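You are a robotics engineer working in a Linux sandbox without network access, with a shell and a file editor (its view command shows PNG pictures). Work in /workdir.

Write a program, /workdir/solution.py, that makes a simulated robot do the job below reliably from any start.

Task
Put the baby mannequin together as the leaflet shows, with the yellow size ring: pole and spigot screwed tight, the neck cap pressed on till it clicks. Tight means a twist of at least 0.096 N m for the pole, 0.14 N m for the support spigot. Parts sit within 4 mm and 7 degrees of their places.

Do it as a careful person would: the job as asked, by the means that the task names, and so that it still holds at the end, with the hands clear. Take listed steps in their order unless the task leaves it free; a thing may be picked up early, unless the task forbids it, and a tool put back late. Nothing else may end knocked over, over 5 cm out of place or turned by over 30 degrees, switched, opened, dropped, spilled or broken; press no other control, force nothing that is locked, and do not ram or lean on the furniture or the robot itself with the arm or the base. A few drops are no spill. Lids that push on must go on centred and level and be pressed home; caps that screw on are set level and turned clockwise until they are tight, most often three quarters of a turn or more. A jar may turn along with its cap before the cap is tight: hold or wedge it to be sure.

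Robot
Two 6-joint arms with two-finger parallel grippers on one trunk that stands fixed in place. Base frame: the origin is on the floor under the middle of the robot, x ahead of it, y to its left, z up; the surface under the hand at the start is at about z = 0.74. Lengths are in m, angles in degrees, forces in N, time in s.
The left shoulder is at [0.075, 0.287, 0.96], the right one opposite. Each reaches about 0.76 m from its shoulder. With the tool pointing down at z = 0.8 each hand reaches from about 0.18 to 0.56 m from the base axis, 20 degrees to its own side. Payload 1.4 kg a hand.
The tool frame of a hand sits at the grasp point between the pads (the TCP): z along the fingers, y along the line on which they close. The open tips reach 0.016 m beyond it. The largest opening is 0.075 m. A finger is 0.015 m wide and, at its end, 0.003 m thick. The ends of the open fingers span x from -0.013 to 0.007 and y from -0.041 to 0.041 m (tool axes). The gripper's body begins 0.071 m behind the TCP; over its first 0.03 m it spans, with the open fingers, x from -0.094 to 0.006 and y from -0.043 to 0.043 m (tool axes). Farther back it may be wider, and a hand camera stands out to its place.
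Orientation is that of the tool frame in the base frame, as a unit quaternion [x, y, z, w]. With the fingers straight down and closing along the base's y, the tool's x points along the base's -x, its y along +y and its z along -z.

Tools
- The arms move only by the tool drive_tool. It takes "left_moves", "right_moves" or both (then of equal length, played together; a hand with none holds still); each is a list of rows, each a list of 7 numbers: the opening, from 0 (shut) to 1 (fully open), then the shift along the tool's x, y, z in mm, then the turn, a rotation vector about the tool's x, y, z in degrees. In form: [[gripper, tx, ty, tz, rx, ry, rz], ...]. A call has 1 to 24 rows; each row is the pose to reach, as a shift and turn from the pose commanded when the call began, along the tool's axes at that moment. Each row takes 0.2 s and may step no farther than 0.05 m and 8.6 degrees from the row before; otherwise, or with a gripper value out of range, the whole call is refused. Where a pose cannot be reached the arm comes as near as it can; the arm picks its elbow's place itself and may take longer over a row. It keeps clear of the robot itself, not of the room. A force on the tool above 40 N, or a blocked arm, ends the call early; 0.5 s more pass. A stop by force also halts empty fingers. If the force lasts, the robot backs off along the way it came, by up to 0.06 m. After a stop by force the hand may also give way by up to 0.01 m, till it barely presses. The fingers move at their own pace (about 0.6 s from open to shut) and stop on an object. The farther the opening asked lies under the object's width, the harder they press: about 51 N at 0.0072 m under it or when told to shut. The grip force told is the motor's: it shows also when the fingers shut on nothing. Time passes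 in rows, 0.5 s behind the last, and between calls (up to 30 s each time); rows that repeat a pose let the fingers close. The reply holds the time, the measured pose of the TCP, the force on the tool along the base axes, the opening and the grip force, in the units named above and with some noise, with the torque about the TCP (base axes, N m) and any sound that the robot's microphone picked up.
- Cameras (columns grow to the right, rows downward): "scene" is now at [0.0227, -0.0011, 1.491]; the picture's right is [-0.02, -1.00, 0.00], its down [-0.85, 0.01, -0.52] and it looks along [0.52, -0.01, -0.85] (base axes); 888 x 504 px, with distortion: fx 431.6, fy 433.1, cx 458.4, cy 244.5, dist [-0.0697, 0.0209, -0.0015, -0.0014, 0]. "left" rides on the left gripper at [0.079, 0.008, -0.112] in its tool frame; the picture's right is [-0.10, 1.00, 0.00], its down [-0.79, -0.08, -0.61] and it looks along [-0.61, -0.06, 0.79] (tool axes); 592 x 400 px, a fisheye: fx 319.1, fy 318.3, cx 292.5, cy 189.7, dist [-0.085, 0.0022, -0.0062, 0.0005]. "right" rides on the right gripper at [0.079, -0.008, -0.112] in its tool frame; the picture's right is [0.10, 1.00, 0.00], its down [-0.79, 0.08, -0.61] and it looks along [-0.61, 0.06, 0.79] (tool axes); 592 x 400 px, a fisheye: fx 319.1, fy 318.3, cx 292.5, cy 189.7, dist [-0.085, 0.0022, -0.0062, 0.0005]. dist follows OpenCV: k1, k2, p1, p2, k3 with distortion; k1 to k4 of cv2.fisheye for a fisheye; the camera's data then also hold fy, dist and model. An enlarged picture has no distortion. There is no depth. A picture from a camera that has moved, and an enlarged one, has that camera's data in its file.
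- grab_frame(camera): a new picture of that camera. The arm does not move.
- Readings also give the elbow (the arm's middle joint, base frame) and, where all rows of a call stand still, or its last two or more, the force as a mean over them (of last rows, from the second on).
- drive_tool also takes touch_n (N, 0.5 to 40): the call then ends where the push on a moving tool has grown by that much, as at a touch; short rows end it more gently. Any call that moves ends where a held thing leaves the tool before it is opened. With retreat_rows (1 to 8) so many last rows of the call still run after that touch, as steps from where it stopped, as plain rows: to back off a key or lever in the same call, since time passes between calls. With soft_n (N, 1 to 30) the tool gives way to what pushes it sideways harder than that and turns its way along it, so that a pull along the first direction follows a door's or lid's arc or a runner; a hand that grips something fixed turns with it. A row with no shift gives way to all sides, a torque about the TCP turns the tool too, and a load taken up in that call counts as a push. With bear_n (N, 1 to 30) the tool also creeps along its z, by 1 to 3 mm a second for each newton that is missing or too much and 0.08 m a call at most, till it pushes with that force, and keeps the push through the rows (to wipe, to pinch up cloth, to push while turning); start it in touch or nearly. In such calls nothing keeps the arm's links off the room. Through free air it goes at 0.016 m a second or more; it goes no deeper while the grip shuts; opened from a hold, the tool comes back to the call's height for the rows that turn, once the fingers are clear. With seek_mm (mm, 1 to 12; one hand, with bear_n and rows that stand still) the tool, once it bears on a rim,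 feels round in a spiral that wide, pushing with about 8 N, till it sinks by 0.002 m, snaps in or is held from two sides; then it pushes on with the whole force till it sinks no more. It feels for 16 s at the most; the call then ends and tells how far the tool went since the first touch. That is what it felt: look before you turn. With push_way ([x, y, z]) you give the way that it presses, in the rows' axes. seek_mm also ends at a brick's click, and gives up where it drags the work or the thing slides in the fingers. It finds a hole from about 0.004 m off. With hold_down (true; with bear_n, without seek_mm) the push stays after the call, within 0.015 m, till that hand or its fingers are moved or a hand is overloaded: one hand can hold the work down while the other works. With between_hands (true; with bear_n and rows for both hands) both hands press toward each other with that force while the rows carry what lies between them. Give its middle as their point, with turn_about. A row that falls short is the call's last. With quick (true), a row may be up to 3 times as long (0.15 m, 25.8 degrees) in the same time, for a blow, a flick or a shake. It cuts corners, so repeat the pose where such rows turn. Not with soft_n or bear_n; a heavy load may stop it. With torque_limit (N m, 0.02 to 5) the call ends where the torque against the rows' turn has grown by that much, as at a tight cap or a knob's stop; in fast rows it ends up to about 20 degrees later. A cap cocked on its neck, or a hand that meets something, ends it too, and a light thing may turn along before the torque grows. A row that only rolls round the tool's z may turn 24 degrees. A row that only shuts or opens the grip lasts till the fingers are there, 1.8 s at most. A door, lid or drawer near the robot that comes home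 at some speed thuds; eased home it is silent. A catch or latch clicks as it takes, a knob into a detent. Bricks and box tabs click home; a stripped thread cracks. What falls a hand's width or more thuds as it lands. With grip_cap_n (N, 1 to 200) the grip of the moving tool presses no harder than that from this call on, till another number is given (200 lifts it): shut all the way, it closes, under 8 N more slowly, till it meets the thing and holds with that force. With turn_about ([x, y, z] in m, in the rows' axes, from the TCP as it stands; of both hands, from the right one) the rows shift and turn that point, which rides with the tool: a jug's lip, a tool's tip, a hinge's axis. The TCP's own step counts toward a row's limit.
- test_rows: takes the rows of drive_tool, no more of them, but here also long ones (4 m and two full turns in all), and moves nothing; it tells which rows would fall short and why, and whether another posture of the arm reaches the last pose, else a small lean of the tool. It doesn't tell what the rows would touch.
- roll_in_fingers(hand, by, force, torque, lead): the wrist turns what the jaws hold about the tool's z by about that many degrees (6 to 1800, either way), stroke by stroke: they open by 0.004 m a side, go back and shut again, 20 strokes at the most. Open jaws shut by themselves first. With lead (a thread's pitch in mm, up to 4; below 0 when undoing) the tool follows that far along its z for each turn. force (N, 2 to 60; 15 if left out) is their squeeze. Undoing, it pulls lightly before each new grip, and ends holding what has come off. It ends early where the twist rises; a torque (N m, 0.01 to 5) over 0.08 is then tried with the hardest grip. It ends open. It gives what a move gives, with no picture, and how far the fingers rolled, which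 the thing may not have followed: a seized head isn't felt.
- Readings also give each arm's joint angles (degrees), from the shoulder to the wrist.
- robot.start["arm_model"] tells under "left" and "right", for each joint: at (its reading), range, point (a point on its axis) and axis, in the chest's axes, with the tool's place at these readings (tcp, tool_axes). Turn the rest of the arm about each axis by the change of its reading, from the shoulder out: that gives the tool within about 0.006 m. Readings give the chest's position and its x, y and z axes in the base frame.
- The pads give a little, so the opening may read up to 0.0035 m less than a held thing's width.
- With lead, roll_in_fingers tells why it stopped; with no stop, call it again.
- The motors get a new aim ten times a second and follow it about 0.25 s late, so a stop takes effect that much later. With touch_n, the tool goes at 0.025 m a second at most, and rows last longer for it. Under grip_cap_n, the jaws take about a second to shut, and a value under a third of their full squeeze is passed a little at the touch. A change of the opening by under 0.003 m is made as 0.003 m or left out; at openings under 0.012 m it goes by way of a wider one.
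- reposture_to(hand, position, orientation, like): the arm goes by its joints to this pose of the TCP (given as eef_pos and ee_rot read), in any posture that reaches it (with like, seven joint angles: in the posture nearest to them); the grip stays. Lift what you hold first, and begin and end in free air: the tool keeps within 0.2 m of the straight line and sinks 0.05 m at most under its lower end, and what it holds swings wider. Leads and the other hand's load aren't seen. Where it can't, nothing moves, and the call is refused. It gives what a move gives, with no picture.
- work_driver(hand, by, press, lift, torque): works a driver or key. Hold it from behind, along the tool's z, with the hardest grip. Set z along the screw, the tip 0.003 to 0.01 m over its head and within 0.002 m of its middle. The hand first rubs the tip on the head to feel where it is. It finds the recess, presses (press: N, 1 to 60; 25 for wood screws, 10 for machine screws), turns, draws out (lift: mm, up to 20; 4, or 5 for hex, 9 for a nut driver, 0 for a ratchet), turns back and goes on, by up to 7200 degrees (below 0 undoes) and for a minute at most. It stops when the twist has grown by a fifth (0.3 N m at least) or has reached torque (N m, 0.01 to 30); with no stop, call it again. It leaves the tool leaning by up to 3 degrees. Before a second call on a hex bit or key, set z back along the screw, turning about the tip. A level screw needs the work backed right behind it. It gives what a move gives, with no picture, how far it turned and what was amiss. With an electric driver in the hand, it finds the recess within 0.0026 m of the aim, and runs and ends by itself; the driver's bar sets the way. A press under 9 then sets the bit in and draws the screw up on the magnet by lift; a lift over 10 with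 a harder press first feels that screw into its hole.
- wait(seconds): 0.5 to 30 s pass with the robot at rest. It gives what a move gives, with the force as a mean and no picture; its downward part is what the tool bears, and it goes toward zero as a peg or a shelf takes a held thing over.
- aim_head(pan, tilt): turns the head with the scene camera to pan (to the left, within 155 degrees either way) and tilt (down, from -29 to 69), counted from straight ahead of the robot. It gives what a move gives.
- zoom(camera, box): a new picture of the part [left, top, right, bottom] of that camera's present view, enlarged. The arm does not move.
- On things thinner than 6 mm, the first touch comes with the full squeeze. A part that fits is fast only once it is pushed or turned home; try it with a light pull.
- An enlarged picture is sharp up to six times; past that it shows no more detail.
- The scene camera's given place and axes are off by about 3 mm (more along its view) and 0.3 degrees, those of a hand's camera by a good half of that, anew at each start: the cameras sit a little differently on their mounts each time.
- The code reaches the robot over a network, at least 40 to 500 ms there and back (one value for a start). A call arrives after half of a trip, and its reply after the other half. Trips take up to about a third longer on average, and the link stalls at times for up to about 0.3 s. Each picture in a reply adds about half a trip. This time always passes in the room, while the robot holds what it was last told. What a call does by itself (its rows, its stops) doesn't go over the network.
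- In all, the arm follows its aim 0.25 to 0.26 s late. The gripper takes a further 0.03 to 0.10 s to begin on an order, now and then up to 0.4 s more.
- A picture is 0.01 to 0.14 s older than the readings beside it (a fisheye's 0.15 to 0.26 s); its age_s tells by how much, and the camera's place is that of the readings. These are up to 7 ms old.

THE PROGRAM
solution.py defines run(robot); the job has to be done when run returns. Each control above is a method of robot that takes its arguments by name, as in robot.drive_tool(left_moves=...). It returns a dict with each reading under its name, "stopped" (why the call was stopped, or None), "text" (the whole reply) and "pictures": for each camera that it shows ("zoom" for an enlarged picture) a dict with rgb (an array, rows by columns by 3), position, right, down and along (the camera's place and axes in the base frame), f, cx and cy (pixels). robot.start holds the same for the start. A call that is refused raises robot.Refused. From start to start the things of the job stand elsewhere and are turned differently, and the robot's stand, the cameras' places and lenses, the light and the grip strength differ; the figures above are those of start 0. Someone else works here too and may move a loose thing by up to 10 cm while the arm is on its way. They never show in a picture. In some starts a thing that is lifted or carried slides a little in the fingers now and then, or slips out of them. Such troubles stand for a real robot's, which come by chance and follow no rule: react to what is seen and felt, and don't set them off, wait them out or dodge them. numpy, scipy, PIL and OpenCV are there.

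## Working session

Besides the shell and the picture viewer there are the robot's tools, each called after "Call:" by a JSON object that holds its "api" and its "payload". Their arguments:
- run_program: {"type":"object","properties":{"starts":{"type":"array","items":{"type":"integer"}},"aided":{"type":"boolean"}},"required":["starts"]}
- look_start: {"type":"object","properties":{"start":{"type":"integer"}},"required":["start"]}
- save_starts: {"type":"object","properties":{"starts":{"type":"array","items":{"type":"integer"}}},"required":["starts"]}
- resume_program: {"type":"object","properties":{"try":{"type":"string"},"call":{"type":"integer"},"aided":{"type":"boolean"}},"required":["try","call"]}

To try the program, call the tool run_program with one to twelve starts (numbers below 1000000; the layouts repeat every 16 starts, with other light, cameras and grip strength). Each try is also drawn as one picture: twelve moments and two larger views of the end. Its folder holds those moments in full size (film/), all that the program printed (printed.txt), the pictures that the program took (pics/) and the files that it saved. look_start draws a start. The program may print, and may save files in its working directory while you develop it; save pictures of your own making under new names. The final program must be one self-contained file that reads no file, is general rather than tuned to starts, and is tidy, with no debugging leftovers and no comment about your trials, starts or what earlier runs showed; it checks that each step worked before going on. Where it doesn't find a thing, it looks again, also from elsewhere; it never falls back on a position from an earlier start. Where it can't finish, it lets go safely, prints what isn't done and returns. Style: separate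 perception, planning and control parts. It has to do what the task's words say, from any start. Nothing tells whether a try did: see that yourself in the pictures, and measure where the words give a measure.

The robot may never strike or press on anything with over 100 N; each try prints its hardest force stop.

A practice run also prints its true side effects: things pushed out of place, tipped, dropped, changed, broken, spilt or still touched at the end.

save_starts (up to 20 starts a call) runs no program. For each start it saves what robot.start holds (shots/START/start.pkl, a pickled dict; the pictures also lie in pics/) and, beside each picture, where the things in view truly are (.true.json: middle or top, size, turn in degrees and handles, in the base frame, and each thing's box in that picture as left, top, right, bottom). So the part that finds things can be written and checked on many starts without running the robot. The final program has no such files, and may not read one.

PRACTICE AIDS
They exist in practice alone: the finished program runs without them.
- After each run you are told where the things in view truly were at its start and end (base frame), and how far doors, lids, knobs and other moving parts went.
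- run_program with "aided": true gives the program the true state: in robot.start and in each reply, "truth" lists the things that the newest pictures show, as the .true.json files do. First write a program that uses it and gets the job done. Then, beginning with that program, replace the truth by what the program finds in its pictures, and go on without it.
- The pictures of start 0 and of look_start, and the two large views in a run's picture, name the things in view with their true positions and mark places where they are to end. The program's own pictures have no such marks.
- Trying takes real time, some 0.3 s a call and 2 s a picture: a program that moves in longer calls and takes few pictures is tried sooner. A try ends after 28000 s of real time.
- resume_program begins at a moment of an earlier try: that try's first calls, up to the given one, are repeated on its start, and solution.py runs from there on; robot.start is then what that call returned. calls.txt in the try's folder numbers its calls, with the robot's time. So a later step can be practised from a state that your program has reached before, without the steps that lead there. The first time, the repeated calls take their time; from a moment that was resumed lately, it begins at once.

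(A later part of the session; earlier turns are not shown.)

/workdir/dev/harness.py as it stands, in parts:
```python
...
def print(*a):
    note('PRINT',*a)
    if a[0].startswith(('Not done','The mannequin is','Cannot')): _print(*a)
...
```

Call:
{"api": "run_program", "payload": {"starts": [141,142,143,144,145,146,147,148,149,150], "aided": false}}

```text
start 141: the program ran to its end; ended at 1561 s after 1031 calls; force stops 0; side effects: none; picture: runs/044_start141/film.png
truly, at the start (base frame, m): mannequin foot middle [0.55, 0.12, 0.756], turned -90.0 degrees; cover ring middle [0.406, 0.054, 0.746], turned -18.0 degrees; yellow size ring middle [0.535, -0.077, 0.749], turned -23.0 degrees; hip piece middle [0.452, 0.33, 0.807], turned -84.0 degrees; waist piece middle [0.65, 0.321, 0.787], turned -129.0 degrees; chest piece middle [0.546, 0.555, 0.809], turned -150.0 degrees; neck piece middle [0.409, -0.219, 0.761], turned -100.0 degrees; mannequin arm middle [0.692, -0.309, 0.762], turned 130.0 degrees; mannequin arm middle [0.702, 0.04, 0.762], turned -106.0 degrees; pole middle [0.385, 0.003, 0.749], turned 136.0 degrees; support spigot middle [0.465, -0.067, 0.758], turned -45.0 degrees; neck cap middle [0.487, -0.314, 0.753], turned 108.0 degrees; peg board middle [0.416, -0.093, 0.752], turned -91.0 degrees; blue size ring middle [0.522, -0.19, 0.749], turned -90.0 degrees
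truly, at the end (base frame, m): mannequin foot middle [0.442, 0.135, 0.756], turned 151.0 degrees; cover ring middle [0.442, 0.134, 0.756], turned -141.0 degrees; yellow size ring middle [0.442, 0.135, 0.771], turned -61.0 degrees; hip piece middle [0.442, 0.135, 0.864], turned -92.0 degrees; waist piece middle [0.441, 0.136, 0.954], turned -92.0 degrees; chest piece middle [0.441, 0.135, 1.046], turned 88.0 degrees; neck piece middle [0.442, 0.135, 1.114], turned -68.0 degrees; mannequin arm middle [0.438, 0.023, 0.997], turned -92.0 degrees; mannequin arm middle [0.444, 0.247, 0.997], turned 88.0 degrees; neck cap middle [0.442, 0.135, 1.14], turned 159.0 degrees
The mannequin is put together.

start 142: the program ran to its end; ended at 2096 s after 1334 calls; force stops 0; side effects: none; picture: runs/044_start142/film.png
truly, at the start (base frame, m): mannequin foot middle [0.464, 0.159, 0.756], turned -174.0 degrees; cover ring middle [0.633, -0.243, 0.746], turned -4.0 degrees; yellow size ring middle [0.415, -0.294, 0.749], turned 19.0 degrees; hip piece middle [0.494, 0.379, 0.807], turned -82.0 degrees; waist piece middle [0.701, 0.132, 0.787], turned -68.0 degrees; chest piece middle [0.473, 0.615, 0.809], turned 172.0 degrees; neck piece middle [0.38, -0.199, 0.761], turned -17.0 degrees; mannequin arm middle [0.687, -0.184, 0.761], turned -175.0 degrees; mannequin arm middle [0.551, -0.037, 0.766], turned -160.0 degrees; pole middle [0.318, -0.166, 0.749], turned -68.0 degrees; support spigot middle [0.671, -0.044, 0.752], turned 2.0 degrees; neck cap middle [0.515, -0.235, 0.753], turned 95.0 degrees; peg board middle [0.382, -0.04, 0.752], turned -90.0 degrees; blue size ring middle [0.472, -0.14, 0.749], turned -90.0 degrees; arm holder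 middle [0.564, -0.103, 0.817], turned -88.0 degrees
truly, at the end (base frame, m): mannequin foot middle [0.457, 0.156, 0.756], turned 73.0 degrees; cover ring middle [0.457, 0.156, 0.756], turned -83.0 degrees; yellow size ring middle [0.457, 0.156, 0.771], turned -72.0 degrees; hip piece middle [0.457, 0.157, 0.864], turned -98.0 degrees; waist piece middle [0.457, 0.158, 0.954], turned -98.0 degrees; chest piece middle [0.458, 0.157, 1.046], turned 82.0 degrees; neck piece middle [0.458, 0.158, 1.114], turned 15.0 degrees; mannequin arm middle [0.441, 0.046, 0.997], turned -98.0 degrees; mannequin arm middle [0.474, 0.268, 0.997], turned 82.0 degrees; neck cap middle [0.458, 0.158, 1.14], turned 111.0 degrees
The cover: the cover is not where it was.
The spigot: the spigot has slipped out of the fingers.
The waist: the waist has slipped out of the fingers.
The arm: the fingers do not get to the arm.
The arm: the arm has slipped out of the fingers.
The arm: the arm does not go on.
The mannequin is put together.

start 143: the program ran to its end; ended at 1567 s after 895 calls; force stops 0; side effects: none; picture: runs/044_start143/film.png
truly, at the start (base frame, m): mannequin foot middle [0.454, 0.017, 0.756], turned -178.0 degrees; cover ring middle [0.697, -0.17, 0.746], turned 123.0 degrees; yellow size ring middle [0.385, -0.383, 0.749], turned 176.0 degrees; hip piece middle [0.469, 0.278, 0.807], turned 87.0 degrees; waist piece middle [0.646, 0.153, 0.787], turned 93.0 degrees; chest piece middle [0.496, 0.458, 0.809], turned -165.0 degrees; neck piece middle [0.451, -0.426, 0.761], turned 173.0 degrees; mannequin arm middle [0.565, -0.031, 0.762], turned 30.0 degrees; mannequin arm middle [0.475, -0.285, 0.761], turned -101.0 degrees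; pole middle [0.528, -0.393, 0.749], turned 116.0 degrees; support spigot middle [0.317, -0.217, 0.752], turned 167.0 degrees; neck cap middle [0.552, -0.486, 0.753], turned 167.0 degrees; peg board middle [0.381, -0.24, 0.752], turned -90.0 degrees; arm holder middle [0.514, -0.199, 0.817], turned -123.0 degrees; blue size ring middle [0.472, -0.34, 0.749], turned -90.0 degrees
truly, at the end (base frame, m): mannequin foot middle [0.387, 0.045, 0.756], turned 109.0 degrees; cover ring middle [0.388, 0.044, 0.756], turned 123.0 degrees; yellow size ring middle [0.388, 0.045, 0.771], turned 177.0 degrees; hip piece middle [0.388, 0.045, 0.864], turned 88.0 degrees; waist piece middle [0.387, 0.046, 0.954], turned 87.0 degrees; chest piece middle [0.388, 0.047, 1.046], turned 88.0 degrees; neck piece middle [0.388, 0.047, 1.114], turned -148.0 degrees; mannequin arm middle [0.384, -0.065, 0.998], turned -92.0 degrees; mannequin arm middle [0.392, 0.159, 0.997], turned 88.0 degrees; neck cap middle [0.388, 0.047, 1.14], turned -120.0 degrees; blue size ring middle [0.472, -0.34, 0.749], turned -90.0 degrees; peg board middle [0.381, -0.24, 0.752], turned -90.0 degrees
The mannequin is put together.

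start 144: the program ran to its end; ended at 1445 s after 947 calls; force stops 0; side effects: none; picture: runs/044_start144/film.png
truly, at the start (base frame, m): mannequin foot middle [0.409, 0.007, 0.756], turned 81.0 degrees; cover ring middle [0.497, -0.16, 0.746], turned -68.0 degrees; yellow size ring middle [0.408, -0.484, 0.749], turned 152.0 degrees; hip piece middle [0.462, 0.229, 0.807], turned -91.0 degrees; waist piece middle [0.61, 0.21, 0.787], turned 86.0 degrees; chest piece middle [0.45, 0.413, 0.809], turned 167.0 degrees; neck piece middle [0.362, -0.368, 0.761], turned 148.0 degrees; mannequin arm middle [0.601, -0.433, 0.763], turned 52.0 degrees; mannequin arm middle [0.546, 0.045, 0.762], turned -38.0 degrees; pole middle [0.419, -0.164, 0.749], turned -9.0 degrees; support spigot middle [0.61, -0.113, 0.752], turned 59.0 degrees; neck cap middle [0.511, -0.36, 0.753], turned -85.0 degrees; peg board middle [0.36, -0.222, 0.752], turned -83.0 degrees; blue size ring middle [0.472, -0.29, 0.749], turned -90.0 degrees; arm holder middle [0.63, -0.234, 0.817], turned -88.0 degrees
truly, at the end (base frame, m): mannequin foot middle [0.411, -0.033, 0.756], turned -25.0 degrees; cover ring middle [0.411, -0.033, 0.756], turned -74.0 degrees; yellow size ring middle [0.412, -0.033, 0.771], turned 122.0 degrees; hip piece middle [0.411, -0.033, 0.864], turned -88.0 degrees; waist piece middle [0.411, -0.033, 0.954], turned 92.0 degrees; chest piece middle [0.411, -0.033, 1.046], turned 92.0 degrees; neck piece middle [0.412, -0.033, 1.114], turned -120.0 degrees; mannequin arm middle [0.408, 0.079, 0.997], turned 92.0 degrees; mannequin arm middle [0.415, -0.145, 0.997], turned -88.0 degrees; neck cap middle [0.412, -0.033, 1.14], turned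 -52.0 degrees; peg board middle [0.36, -0.222, 0.752], turned -83.0 degrees; blue size ring middle [0.472, -0.29, 0.749], turned -90.0 degrees
The cover: the foot is not where it was.
The mannequin is put together.

start 145: the program ran to its end; ended at 2137 s after 1215 calls; force stops 0; side effects: none; picture: runs/044_start145/film.png
truly, at the start (base frame, m): mannequin foot middle [0.426, 0.123, 0.756], turned 6.0 degrees; cover ring middle [0.286, 0.18, 0.746], turned 14.0 degrees; yellow size ring middle [0.697, -0.1, 0.749], turned 88.0 degrees; hip piece middle [0.441, 0.307, 0.807], turned 168.0 degrees; waist piece middle [0.616, 0.194, 0.787], turned 89.0 degrees; chest piece middle [0.516, 0.529, 0.809], turned -53.0 degrees; neck piece middle [0.332, -0.286, 0.761], turned -158.0 degrees; mannequin arm middle [0.617, -0.104, 0.772], turned 0.0 degrees; mannequin arm middle [0.467, -0.027, 0.761], turned -62.0 degrees; pole middle [0.407, 0.026, 0.749], turned -80.0 degrees; support spigot middle [0.451, -0.26, 0.752], turned -93.0 degrees; neck cap middle [0.556, -0.229, 0.753], turned 14.0 degrees; blue size ring middle [0.422, -0.19, 0.749], turned -90.0 degrees; peg board middle [0.332, -0.09, 0.752], turned -90.0 degrees; arm holder middle [0.517, -0.106, 0.817], turned -90.0 degrees; returns tray middle [0.49, -0.73, 0.775], turned -86.0 degrees
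truly, at the end (base frame, m): mannequin foot middle [0.417, 0.117, 0.756], turned -114.0 degrees; cover ring middle [0.417, 0.117, 0.756], turned -99.0 degrees; hip piece middle [0.417, 0.117, 0.864], turned 63.0 degrees; waist piece middle [0.418, 0.116, 0.954], turned 62.0 degrees; chest piece middle [0.418, 0.116, 1.046], turned -119.0 degrees; neck piece middle [0.418, 0.117, 1.114], turned -121.0 degrees; mannequin arm middle [0.472, 0.214, 0.997], turned 61.0 degrees; mannequin arm middle [0.364, 0.018, 0.997], turned -119.0 degrees; neck cap middle [0.418, 0.117, 1.14], turned 49.0 degrees; returns tray middle [0.49, -0.73, 0.775], turned -86.0 degrees
The cover: the cover is not where it was.
The arm: the arm has slipped out of the fingers.
The arm: the arm does not go on.
The mannequin is put together.

start 146: the program ran to its end; ended at 1871 s after 1190 calls; force stops 0; side effects: none; picture: runs/044_start146/film.png
truly, at the start (base frame, m): mannequin foot middle [0.522, 0.111, 0.756], turned -92.0 degrees; cover ring middle [0.351, 0.062, 0.746], turned -22.0 degrees; yellow size ring middle [0.506, -0.018, 0.749], turned 169.0 degrees; hip piece middle [0.392, 0.361, 0.807], turned -144.0 degrees; waist piece middle [0.615, 0.43, 0.787], turned 91.0 degrees; chest piece middle [0.439, 0.58, 0.809], turned 60.0 degrees; neck piece middle [0.476, -0.35, 0.761], turned 138.0 degrees; mannequin arm middle [0.611, -0.176, 0.767], turned 21.0 degrees; mannequin arm middle [0.504, -0.134, 0.763], turned 20.0 degrees; pole middle [0.346, 0.173, 0.749], turned -50.0 degrees; support spigot middle [0.337, -0.302, 0.752], turned 119.0 degrees; neck cap middle [0.666, -0.296, 0.753], turned -106.0 degrees; peg board middle [0.382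, -0.09, 0.752], turned -90.0 degrees; blue size ring middle [0.471, -0.188, 0.749], turned -89.0 degrees; arm holder middle [0.569, -0.136, 0.817], turned -89.0 degrees; returns tray middle [0.54, -0.73, 0.775], turned -86.0 degrees
truly, at the end (base frame, m): mannequin foot middle [0.483, 0.149, 0.756], turned 154.0 degrees; cover ring middle [0.483, 0.148, 0.756], turned -135.0 degrees; yellow size ring middle [0.483, 0.149, 0.771], turned 48.0 degrees; hip piece middle [0.484, 0.149, 0.864], turned -90.0 degrees; waist piece middle [0.483, 0.148, 0.954], turned 90.0 degrees; chest piece middle [0.484, 0.148, 1.046], turned 90.0 degrees; neck piece middle [0.485, 0.148, 1.114], turned -116.0 degrees; mannequin arm middle [0.484, 0.036, 0.997], turned -90.0 degrees; mannequin arm middle [0.484, 0.261, 0.997], turned 90.0 degrees; neck cap middle [0.485, 0.148, 1.14], turned -1.0 degrees
The chest: the chest has slipped out of the fingers.
The arm: the arm has slipped out of the fingers.
The mannequin is put together.

start 147: the program ran to its end; ended at 1782 s after 1058 calls; force stops 0; side effects: none; picture: runs/044_start147/film.png
truly, at the start (base frame, m): mannequin foot middle [0.482, 0.18, 0.756], turned 89.0 degrees; cover ring middle [0.342, 0.165, 0.746], turned 66.0 degrees; yellow size ring middle [0.368, -0.184, 0.749], turned 93.0 degrees; hip piece middle [0.358, 0.404, 0.807], turned -85.0 degrees; waist piece middle [0.54, 0.391, 0.787], turned -78.0 degrees; chest piece middle [0.543, 0.596, 0.809], turned -82.0 degrees; neck piece middle [0.682, -0.009, 0.761], turned 69.0 degrees; mannequin arm middle [0.488, -0.01, 0.763], turned 142.0 degrees; mannequin arm middle [0.567, -0.153, 0.809], turned -43.0 degrees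; pole middle [0.521, -0.242, 0.749], turned 100.0 degrees; support spigot middle [0.428, 0.054, 0.752], turned 133.0 degrees; neck cap middle [0.321, -0.263, 0.753], turned -54.0 degrees; peg board middle [0.332, -0.04, 0.752], turned -90.0 degrees; blue size ring middle [0.422, -0.14, 0.749], turned -90.0 degrees; arm holder middle [0.52, -0.09, 0.817], turned -90.0 degrees
truly, at the end (base frame, m): mannequin foot middle [0.48, 0.181, 0.756], turned -11.0 degrees; cover ring middle [0.48, 0.18, 0.756], turned -30.0 degrees; yellow size ring middle [0.48, 0.181, 0.771], turned 98.0 degrees; hip piece middle [0.48, 0.181, 0.864], turned -87.0 degrees; waist piece middle [0.48, 0.181, 0.954], turned -87.0 degrees; chest piece middle [0.481, 0.182, 1.046], turned -87.0 degrees; neck piece middle [0.481, 0.182, 1.114], turned -37.0 degrees; mannequin arm middle [0.475, 0.294, 0.997], turned 93.0 degrees; mannequin arm middle [0.485, 0.069, 0.998], turned -87.0 degrees; neck cap middle [0.481, 0.182, 1.14], turned 9.0 degrees; returns tray middle [0.49, -0.68, 0.775], turned -86.0 degrees
The neck: the neck is not where it was.
The mannequin is put together.

start 148: the program ran to its end; ended at 2125 s after 1245 calls; force stops 0; side effects: none; picture: runs/044_start148/film.png
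truly, at the start (base frame, m): mannequin foot middle [0.494, 0.128, 0.756], turned 95.0 degrees; cover ring middle [0.733, 0.037, 0.746], turned -103.0 degrees; yellow size ring middle [0.346, 0.039, 0.749], turned 95.0 degrees; hip piece middle [0.399, 0.347, 0.807], turned -80.0 degrees; waist piece middle [0.567, 0.359, 0.787], turned -84.0 degrees; chest piece middle [0.463, 0.579, 0.809], turned 14.0 degrees; neck piece middle [0.575, -0.28, 0.761], turned 77.0 degrees; mannequin arm middle [0.461, -0.253, 0.762], turned -145.0 degrees; mannequin arm middle [0.468, -0.111, 0.761], turned -24.0 degrees; pole middle [0.311, 0.229, 0.749], turned 38.0 degrees; support spigot middle [0.692, 0.1, 0.752], turned 84.0 degrees; neck cap middle [0.497, -0.305, 0.753], turned 83.0 degrees; blue size ring middle [0.472, -0.19, 0.749], turned -90.0 degrees; peg board middle [0.379, -0.09, 0.752], turned -91.0 degrees; arm holder middle [0.561, -0.149, 0.817], turned -85.0 degrees
truly, at the end (base frame, m): mannequin foot middle [0.413, 0.149, 0.756], turned 3.0 degrees; cover ring middle [0.412, 0.149, 0.756], turned 138.0 degrees; yellow size ring middle [0.413, 0.15, 0.771], turned 39.0 degrees; hip piece middle [0.413, 0.15, 0.864], turned -95.0 degrees; waist piece middle [0.413, 0.15, 0.954], turned -95.0 degrees; chest piece middle [0.413, 0.149, 1.046], turned -95.0 degrees; neck piece middle [0.413, 0.149, 1.114], turned 85.0 degrees; mannequin arm middle [0.403, 0.037, 0.997], turned -95.0 degrees; mannequin arm middle [0.423, 0.261, 0.997], turned 85.0 degrees; neck cap middle [0.413, 0.149, 1.14], turned 130.0 degrees
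The mannequin is put together.

start 149: the program ran to its end; ended at 1859 s after 1125 calls; force stops 0; side effects: none; picture: runs/044_start149/film.png
truly, at the start (base frame, m): mannequin foot middle [0.5, 0.12, 0.756], turned -90.0 degrees; cover ring middle [0.354, 0.022, 0.746], turned 27.0 degrees; yellow size ring middle [0.683, 0.089, 0.749], turned -60.0 degrees; hip piece middle [0.4, 0.34, 0.807], turned -80.0 degrees; waist piece middle [0.575, 0.347, 0.787], turned -104.0 degrees; chest piece middle [0.566, 0.549, 0.809], turned 45.0 degrees; neck piece middle [0.709, -0.109, 0.761], turned 80.0 degrees; mannequin arm middle [0.558, -0.34, 0.762], turned 72.0 degrees; mannequin arm middle [0.492, -0.115, 0.763], turned 109.0 degrees; pole middle [0.412, -0.167, 0.761], turned -152.0 degrees; support spigot middle [0.613, -0.022, 0.752], turned -14.0 degrees; neck cap middle [0.488, -0.379, 0.753], turned 115.0 degrees; blue size ring middle [0.478, -0.201, 0.749], turned -101.0 degrees; returns tray middle [0.54, -0.73, 0.775], turned -86.0 degrees; peg board middle [0.39, -0.118, 0.752], turned -96.0 degrees; arm holder middle [0.571, -0.136, 0.817], turned -92.0 degrees
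truly, at the end (base frame, m): mannequin foot middle [0.45, 0.118, 0.756], turned 169.0 degrees; cover ring middle [0.45, 0.117, 0.756], turned -53.0 degrees; yellow size ring middle [0.45, 0.117, 0.771], turned 175.0 degrees; hip piece middle [0.45, 0.118, 0.864], turned -91.0 degrees; waist piece middle [0.45, 0.118, 0.954], turned -91.0 degrees; chest piece middle [0.45, 0.119, 1.046], turned -90.0 degrees; neck piece middle [0.451, 0.119, 1.114], turned 8.0 degrees; mannequin arm middle [0.45, 0.007, 0.997], turned -90.0 degrees; mannequin arm middle [0.45, 0.231, 0.997], turned 90.0 degrees; neck cap middle [0.451, 0.119, 1.14], turned 161.0 degrees
The yellow: the yellow does not go on.
The mannequin is put together.

start 150: the program ran to its end; ended at 1976 s after 1150 calls; force stops 0; side effects: none; picture: runs/044_start150/film.png
truly, at the start (base frame, m): mannequin foot middle [0.508, 0.154, 0.756], turned -87.0 degrees; cover ring middle [0.559, 0.015, 0.746], turned 19.0 degrees; yellow size ring middle [0.67, 0.143, 0.749], turned 118.0 degrees; hip piece middle [0.389, 0.368, 0.807], turned -87.0 degrees; waist piece middle [0.588, 0.356, 0.787], turned 79.0 degrees; chest piece middle [0.543, 0.565, 0.809], turned 131.0 degrees; neck piece middle [0.44, -0.269, 0.761], turned 156.0 degrees; mannequin arm middle [0.604, -0.348, 0.763], turned 47.0 degrees; mannequin arm middle [0.687, -0.122, 0.763], turned -123.0 degrees; pole middle [0.385, 0.015, 0.749], turned 162.0 degrees; support spigot middle [0.402, -0.057, 0.765], turned 106.0 degrees; neck cap middle [0.407, -0.383, 0.753], turned -104.0 degrees; blue size ring middle [0.472, -0.19, 0.749], turned -90.0 degrees; peg board middle [0.427, -0.073, 0.752], turned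 -61.0 degrees; returns tray middle [0.54, -0.73, 0.775], turned -86.0 degrees
truly, at the end (base frame, m): mannequin foot middle [0.392, 0.162, 0.756], turned 156.0 degrees; cover ring middle [0.391, 0.163, 0.756], turned -73.0 degrees; yellow size ring middle [0.391, 0.162, 0.771], turned -97.0 degrees; hip piece middle [0.392, 0.162, 0.864], turned -90.0 degrees; waist piece middle [0.392, 0.163, 0.954], turned 90.0 degrees; chest piece middle [0.392, 0.162, 1.046], turned 90.0 degrees; neck piece middle [0.392, 0.161, 1.114], turned -157.0 degrees; mannequin arm middle [0.391, 0.274, 0.997], turned 90.0 degrees; mannequin arm middle [0.392, 0.05, 0.997], turned -90.0 degrees; neck cap middle [0.392, 0.161, 1.14], turned -45.0 degrees
The yellow: the yellow or the foot is not where it was.
The hip: the arm has slipped out of the fingers.
The mannequin is put together.
```

```bash
cd /workdir; cmp solution.py final_044.py && echo same; ls runs/044_start141 runs/044_start141/film | head -40; for s in 141 142 143 144 145 146 147 148 149 150; do echo == $s; cat runs/044_start$s/printed.txt; done; head -5 runs/044_start141/calls.txt | cut -c1-300
```

```text
same
runs/044_start141:
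calls.txt
film
film.png
pics
printed.txt
solution.py

runs/044_start141/film:
00_0s.png
01_52s.png
02_129s.png
03_241s.png
04_360s.png
05_538s.png
06_736s.png
07_910s.png
08_1029s.png
09_1239s.png
10_1447s.png
11_1561s.png
== 141
The mannequin is put together.
== 142
The cover: the cover is not where it was.
The spigot: the spigot has slipped out of the fingers.
The waist: the waist has slipped out of the fingers.
The arm: the fingers do not get to the arm.
The arm: the arm has slipped out of the fingers.
The arm: the arm does not go on.
The mannequin is put together.
== 143
The mannequin is put together.
== 144
The cover: the foot is not where it was.
The mannequin is put together.
== 145
The cover: the cover is not where it was.
The arm: the arm has slipped out of the fingers.
The arm: the arm does not go on.
The mannequin is put together.
== 146
The chest: the chest has slipped out of the fingers.
The arm: the arm has slipped out of the fingers.
The mannequin is put together.
== 147
The neck: the neck is not where it was.
The mannequin is put together.
== 148
The mannequin is put together.
== 149
The yellow: the yellow does not go on.
The mannequin is put together.
== 150
The yellow: the yellow or the foot is not where it was.
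The hip: the arm has slipped out of the fingers.
The mannequin is put together.
1 3.9 s drive_tool
2 6.9 s drive_tool
3 8.1 s aim_head
4 8.2 s grab_frame
5 8.4 s grab_frame
```

View /workdir/runs/044_start145/film.png

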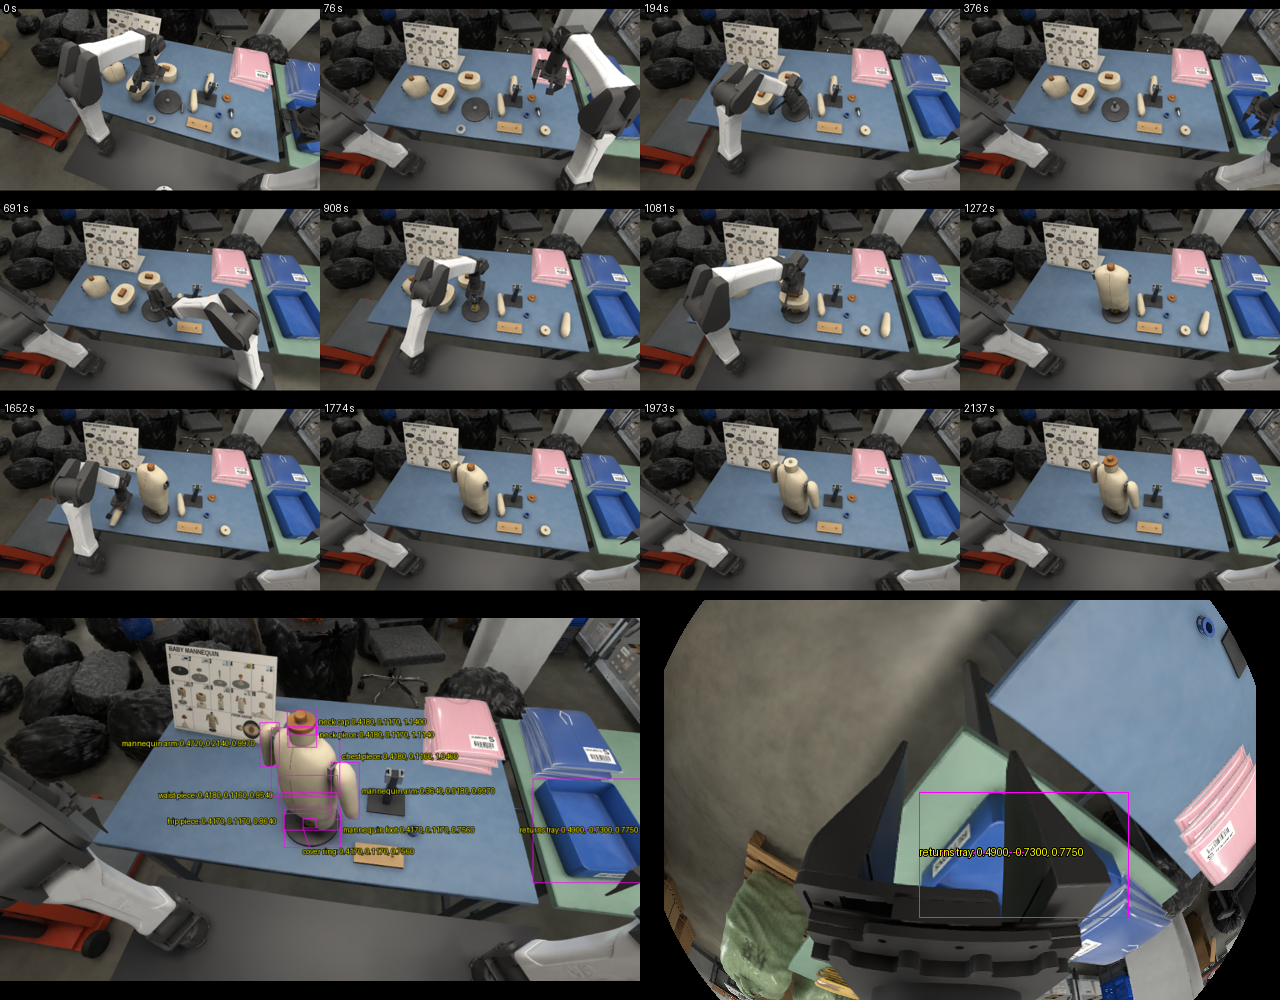

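```bash
cd /workdir; export OMP_NUM_THREADS=1; python - <<'E'
from PIL import Image, ImageDraw
import glob
ims=[]
for s in range(141,151):
    f=sorted(glob.glob(f'runs/044_start{s}/film/*.png'))
    f=[x for x in f if x.split('/')[-1].startswith('11_')][0]
    im=Image.open(f).convert('RGB'); w,h=im.size
    im=im.crop((int(w*.15),int(h*.05),int(w*.85),int(h*.9)))
    im=im.resize((500,int(500*im.size[1]/im.size[0])),Image.LANCZOS); ImageDraw.Draw(im).text((4,4),str(s),fill='yellow'); ims.append(im)
W,H=ims[0].size
M=Image.new('RGB',(W*3,H*4))
for i,im in enumerate(ims): M.paste(im,((i%3)*W,(i//3)*H))
M.save('/tmp/ends044.png')
f=[x for x in sorted(glob.glob('runs/044_start145/film/*.png')) if '908s' in x][0]
im=Image.open(f).convert('RGB');w,h=im.size;print(w,h)
im.crop((int(w*.36),int(h*.35),int(w*.62),int(h*.7))).resize((920,700),Image.LANCZOS).save('/tmp/y145.png')
E
ls runs/044_start145/pics | wc -l; ls runs/044_start145/pics | tail -8; grep -v -E 's (drive_tool|grab_frame|zoom|reposture_to|aim_head|wait)$' runs/044_start145/calls.txt | head; sed -n '/^class Screwing/,/^class Handling/p' solution.py; grep -n -A32 'def press' solution.py
```

```text
640 400
1020
987_zoom.json
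987_zoom.png
988_zoom.json
988_zoom.png
990_left.json
990_left.png
991_zoom.json
991_zoom.png
class Screwing:
    """Turns a part that stands on its thread, stroke by stroke, till it is tight."""
    OPENING, BEARING = 0.044, 4.0

    def __init__(self, drive, body, first, last):
        self.cell, self.hand, self.drive, self.body = drive.cell, drive.hand, drive, body
        self.first, self.last, self.foot = first, last, body.chain()[-1]
        self.needed, height = THREADS[body.name]
        self.level = apply(body.world(), UP * height)[2] - 2 * MM

    def tool(self, azimuth, rise=0.0):
        return pose(leaning(azimuth, 0), (*self.foot.world()[:2, 3], self.level + rise))

    def azimuth(self):
        middle = (self.first + self.last) / 2
        return middle + wrap(yaw_of(self.hand.tool.T) + np.pi - middle)

    def twist(self, by):
        """Turns the tool clockwise about the thread, bearing down meanwhile; gives the torque it meets."""
        hand, drive, T = self.hand, self.drive, self.hand.tool.T
        angles = np.linspace(0, -by, int(by / (7 * DEG)) + 2)
        postures = np.array([hand.solve(turn(UP * a, self.foot.world()[:3, 3]) @ T) for a in angles])
        bearing = [hand.linkage.jacobian(q)[2] * -self.BEARING / drive.STIFFNESS for q in postures[1:]]
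        aims = drive.led(postures)[0] + bearing
        return drive.command([*aims, aims[-1]])[hand.name + "_torque"][2]

    def take(self):
        """Shuts the fingers on the part at the stroke's beginning."""
        hand, drive = self.hand, self.drive
        self.foot.unsettle(0.5)
        self.cell.confirm([self.cell.view(hand)], [self.foot], [hand], 3 * MM)
        drive.reach(self.tool(self.first), within=4 * MM)
        drive.trim(self.tool(self.first, hand.tool.T[2, 3] - self.level), within=1.5 * MM, tries=3)
        drive.set_grip(0, grip_cap_n=200)
        if hand.width < 0.012:
            raise Trouble(f"the {self.body.name} is not between the fingers")

    def run(self):
        drive, torques, turned, tight = self.drive, [], 0.0, False
        while turned < (TURNS + 2.5) * 2 * np.pi and not tight:
            self.take()
            count = int((self.first - self.last) / (50 * DEG)) + 1
            for left in range(count, 0, -1):
                before = self.azimuth()
                torques.append(self.twist((before - self.last) / left))
                turned += before - self.azimuth()
                tight = len(torques) > 8 and min(torques[-3:]) > np.median(torques[:-3]) + self.needed + 0.02
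                if tight:
                    break
            drive.relax()
            drive.set_grip(self.OPENING)
            if not tight:
                drive.follow([self.hand.solve(self.tool(a)) for a in np.linspace(self.azimuth(), self.first, 20)], 0.04)
        drive.glide(UP * 0.025)
        return tight


# ======================================================================================
# Control: handling the parts
# ======================================================================================

class Handling:
2722:    def press(self):
2723-        """Presses harder and harder till there is a click."""
2724-        for force in (7, 10, 13, 16, 19, 22, 26, 30):
2725-            if not self.clicked() and norm(self.gap()[:2]) < (2.5 + force / 4) * MM:
2726-                with contextlib.suppress(Stopped):
2727-                    self.drive.push(self.lip(), -force * UP)
2728-        self.drive.push(self.lip(), -UP)
2729-        self.drive.relax()
2730-        return self.clicked()
2731-
2732-    def withdraw(self):
2733-        """Lifts the part off its host, in short steps."""
2734-        for _ in range(8):
2735-            if self.hand.load and self.gap()[2] < self.HOVER:
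2736-                self.drive.glide(UP * min(0.016 - self.gap()[2], 0.016), 0.004, free=False)
2737-
2738-    def run(self):
2739-        try:
2740-            for aside in (0, 0.8, -0.8, 0):
2741-                self.unsettle()
2742-                self.look(5 * MM, True)
2743-                self.arrange()
2744-                if self.enter(self.across * aside * MM) and self.settle():
2745-                    return
2746-                self.withdraw()
2747-        except Trouble:
2748-            self.withdraw()
2749-            raise
2750-        raise Trouble(f"the {self.body.name} does not go on")
2751-
2752-
2753-class Screwing:
2754-    """Turns a part that stands on its thread, stroke by stroke, till it is tight."""
```

View /tmp/ends044.png

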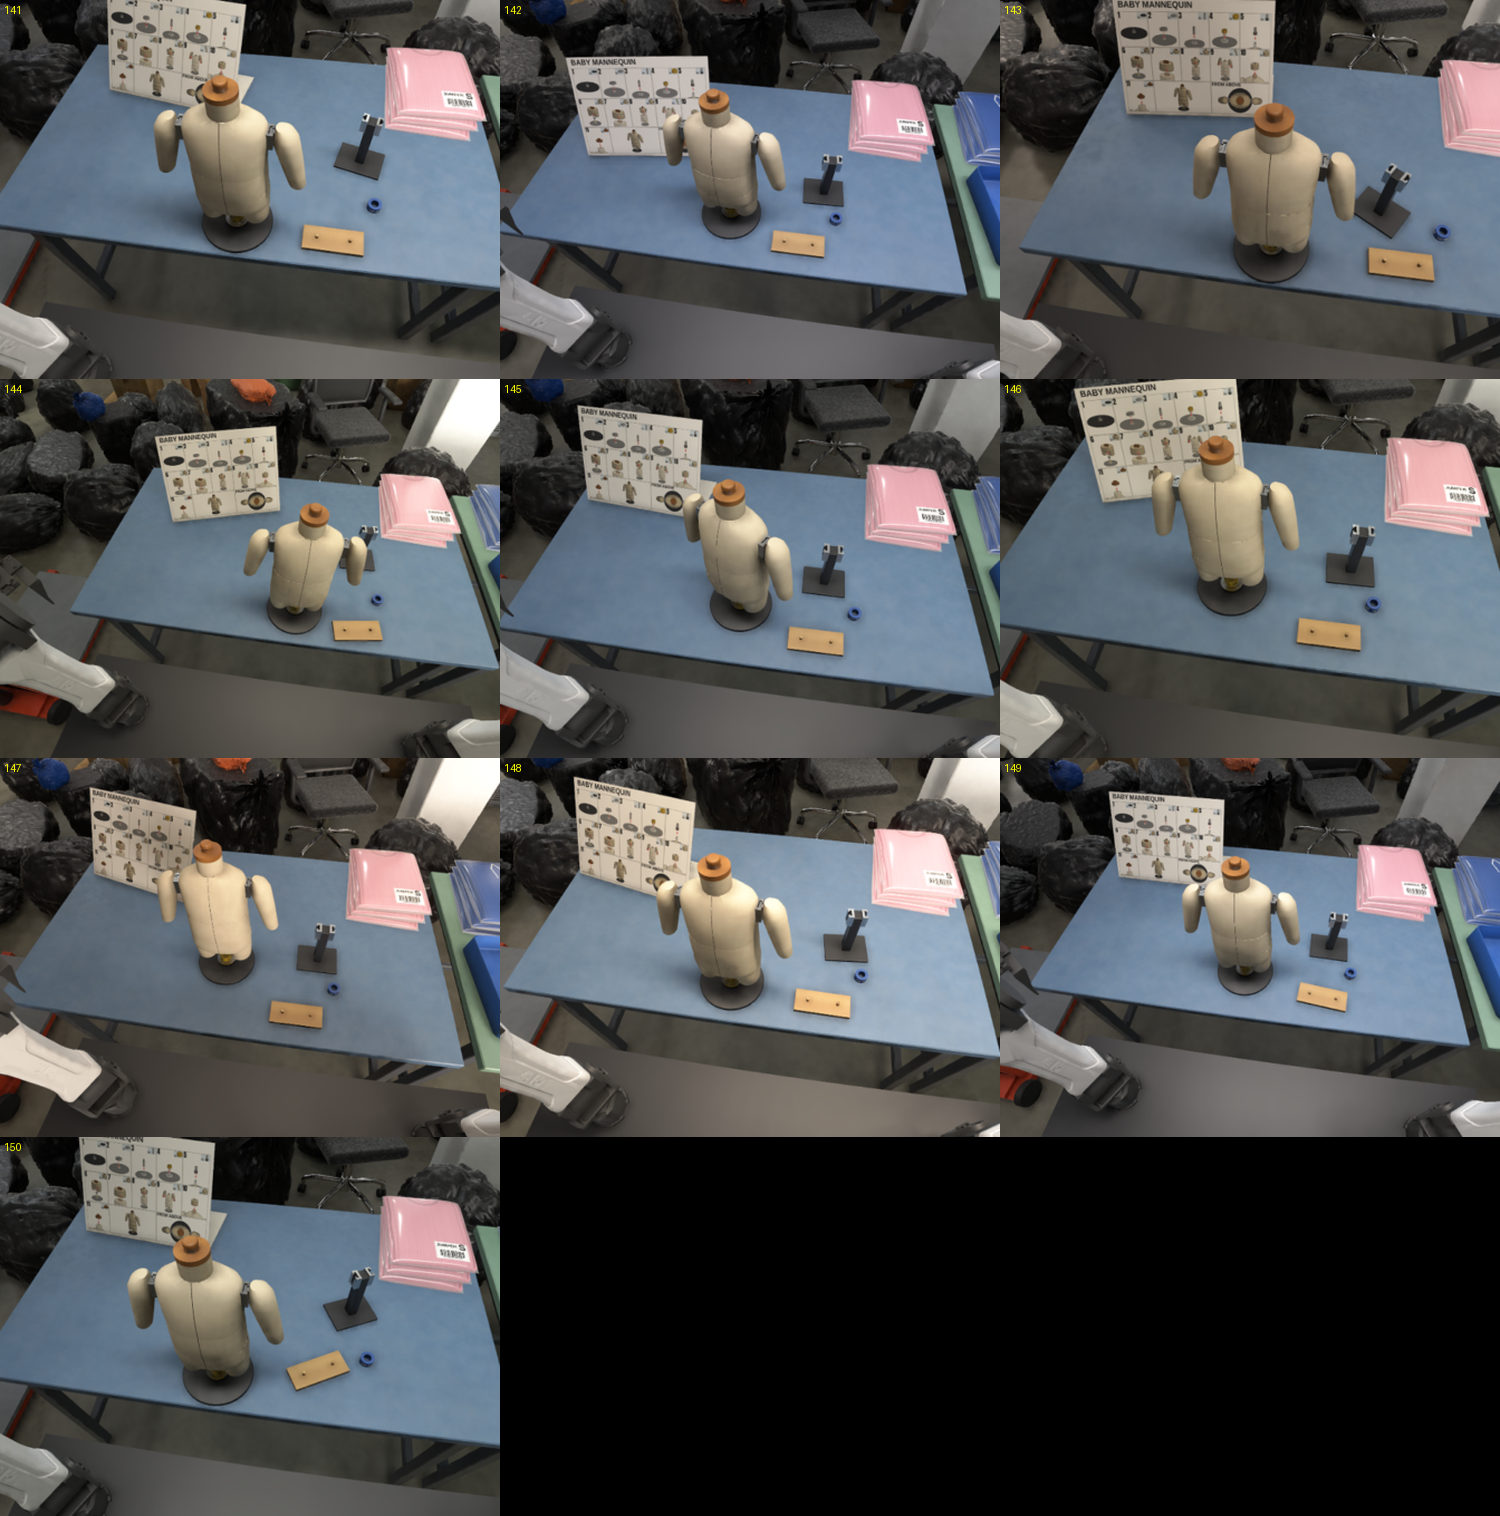

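View /tmp/y145.png

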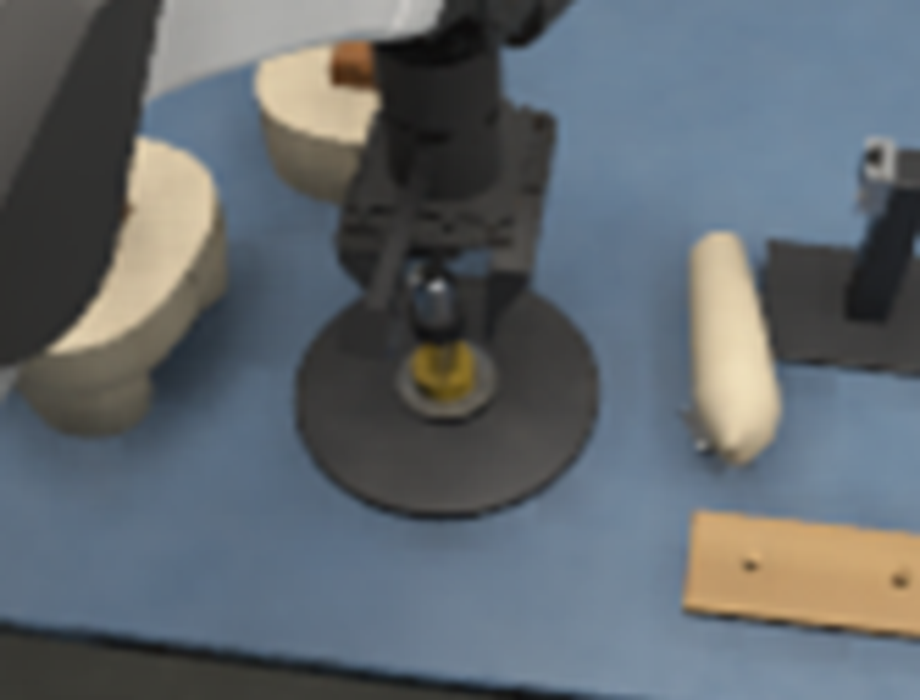

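```bash
cd /workdir; grep -n -A22 'def settle' solution.py | sed -n 1,60p; grep -n -A4 'def clicked' solution.py; grep -n '^THREADS\|^SYMMETRY' -A1 solution.py; grep -n -E 'open\(|pickle|truth|np\.load|imread|imwrite|sleep' solution.py; ls *.png *leaflet* /tmp/*leaf* 2>/dev/null | head; python - <<'E'
from PIL import Image
import glob,json,numpy as np
# the enlarged picture of start 143 that looks most squarely at the leaflet
best=[]
for f in glob.glob('/workdir/runs/044_start143/pics/*_zoom.png')[:400]:
    a=np.asarray(Image.open(f).convert('RGB').resize((64,36))).astype(int)
    white=((a.min(2)>130)&(np.ptp(a,axis=2)<22)).mean()
    best.append((white,f))
print(sorted(best)[-6:])
E
```

```text
2706:    def settle(self):
2707-        """Rights the part and takes it down; tells whether it may be let go."""
2708-        joint, gap = self.joint, self.gap()
2709-        if joint.tilt:
2710-            path = [self.tool(gap * (1, 1, 0) + UP * max(gap[2] - 3 * MM, -joint.travel))]
2711-            self.drive.push(self.lip(), -0.5 * UP, path, 2.5 * MM)
2712-        for _ in range(3):
2713-            self.slide()
2714-            if self.body.name == "cap":
2715-                return self.clicked() or self.in_line() and self.press()
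2716-            if not self.in_line():
2717-                return False
2718-            if self.left_to_go() < 2.5 * MM or self.body.name == "yellow" and self.gap()[2] < -0.012:
2719-                return True
2720-        return self.left_to_go() < 3.5 * MM
2721-
2722-    def press(self):
2723-        """Presses harder and harder till there is a click."""
2724-        for force in (7, 10, 13, 16, 19, 22, 26, 30):
2725-            if not self.clicked() and norm(self.gap()[:2]) < (2.5 + force / 4) * MM:
2726-                with contextlib.suppress(Stopped):
2727-                    self.drive.push(self.lip(), -force * UP)
2728-        self.drive.push(self.lip(), -UP)
2611:    def clicked(self):
2612-        return self.cell.clicks > self.clicks
2613-
2614-    def left_to_go(self):
2615-        return self.gap()[2] + self.joint.travel
342:SYMMETRY = {"hip": 2, "waist": 2, "chest": 2, "board": 2, "holder": 2, "arm": 1, "leaflet": 1}
343-# Turned so, the pole looks the same but for its stud.
--
1840:THREADS = {"pole": (0.096, 42 * MM), "spigot": (0.14, 13 * MM)}
1841-PITCH, TURNS = 1.25 * MM, 4
[(np.float64(0.18489583333333334), '/workdir/runs/044_start143/pics/644_zoom.png'), (np.float64(0.18619791666666666), '/workdir/runs/044_start143/pics/654_zoom.png'), (np.float64(0.18619791666666666), '/workdir/runs/044_start143/pics/938_zoom.png'), (np.float64(0.18836805555555555), '/workdir/runs/044_start143/pics/010_zoom.png'), (np.float64(0.23177083333333334), '/workdir/runs/044_start143/pics/939_zoom.png'), (np.float64(0.24522569444444445), '/workdir/runs/044_start143/pics/011_zoom.png')]
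```

```bash
cd /workdir; python - <<'E'
from PIL import Image
ims=[Image.open(f'runs/044_start143/pics/{n}_zoom.png').convert('RGB') for n in ('010','011')]
W,H=ims[0].size
M=Image.new('RGB',(2*W,H))
for i,im in enumerate(ims): M.paste(im,(i*W,0))
M.save('/tmp/leaf143.png');print(M.size)
E
```

```text
(1776, 505)
```

View /tmp/leaf143.png

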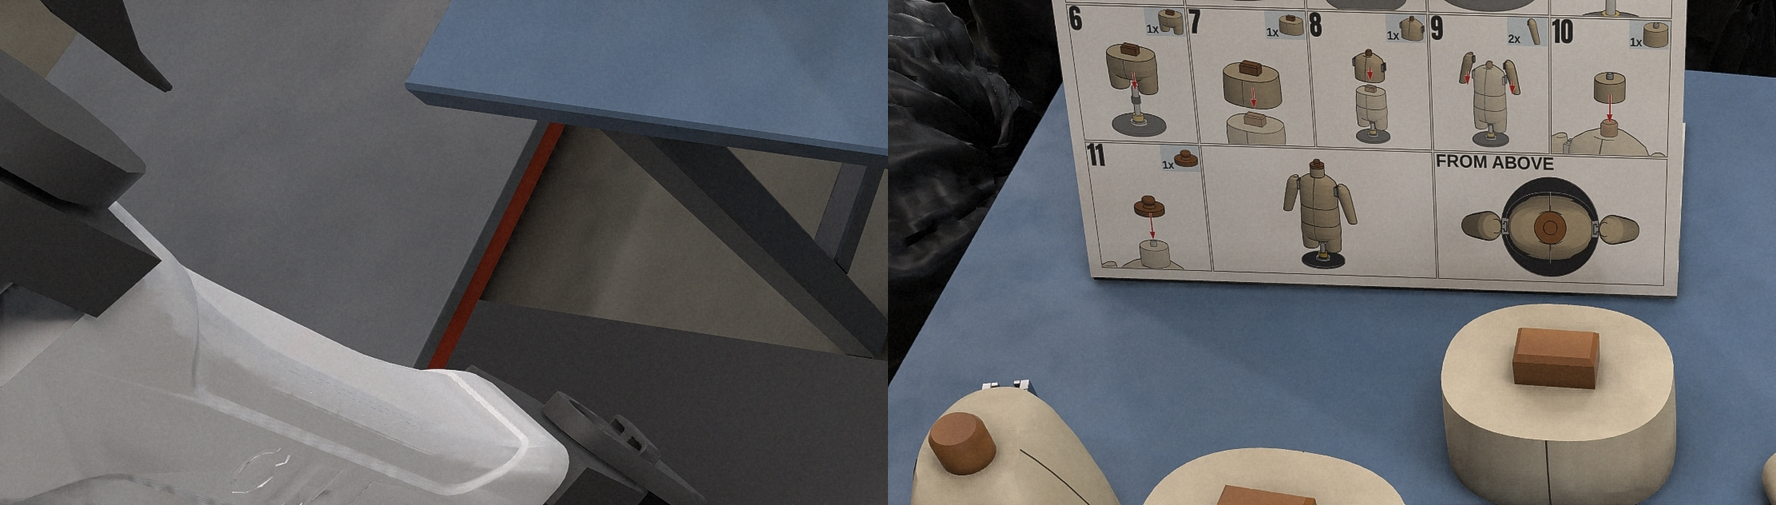

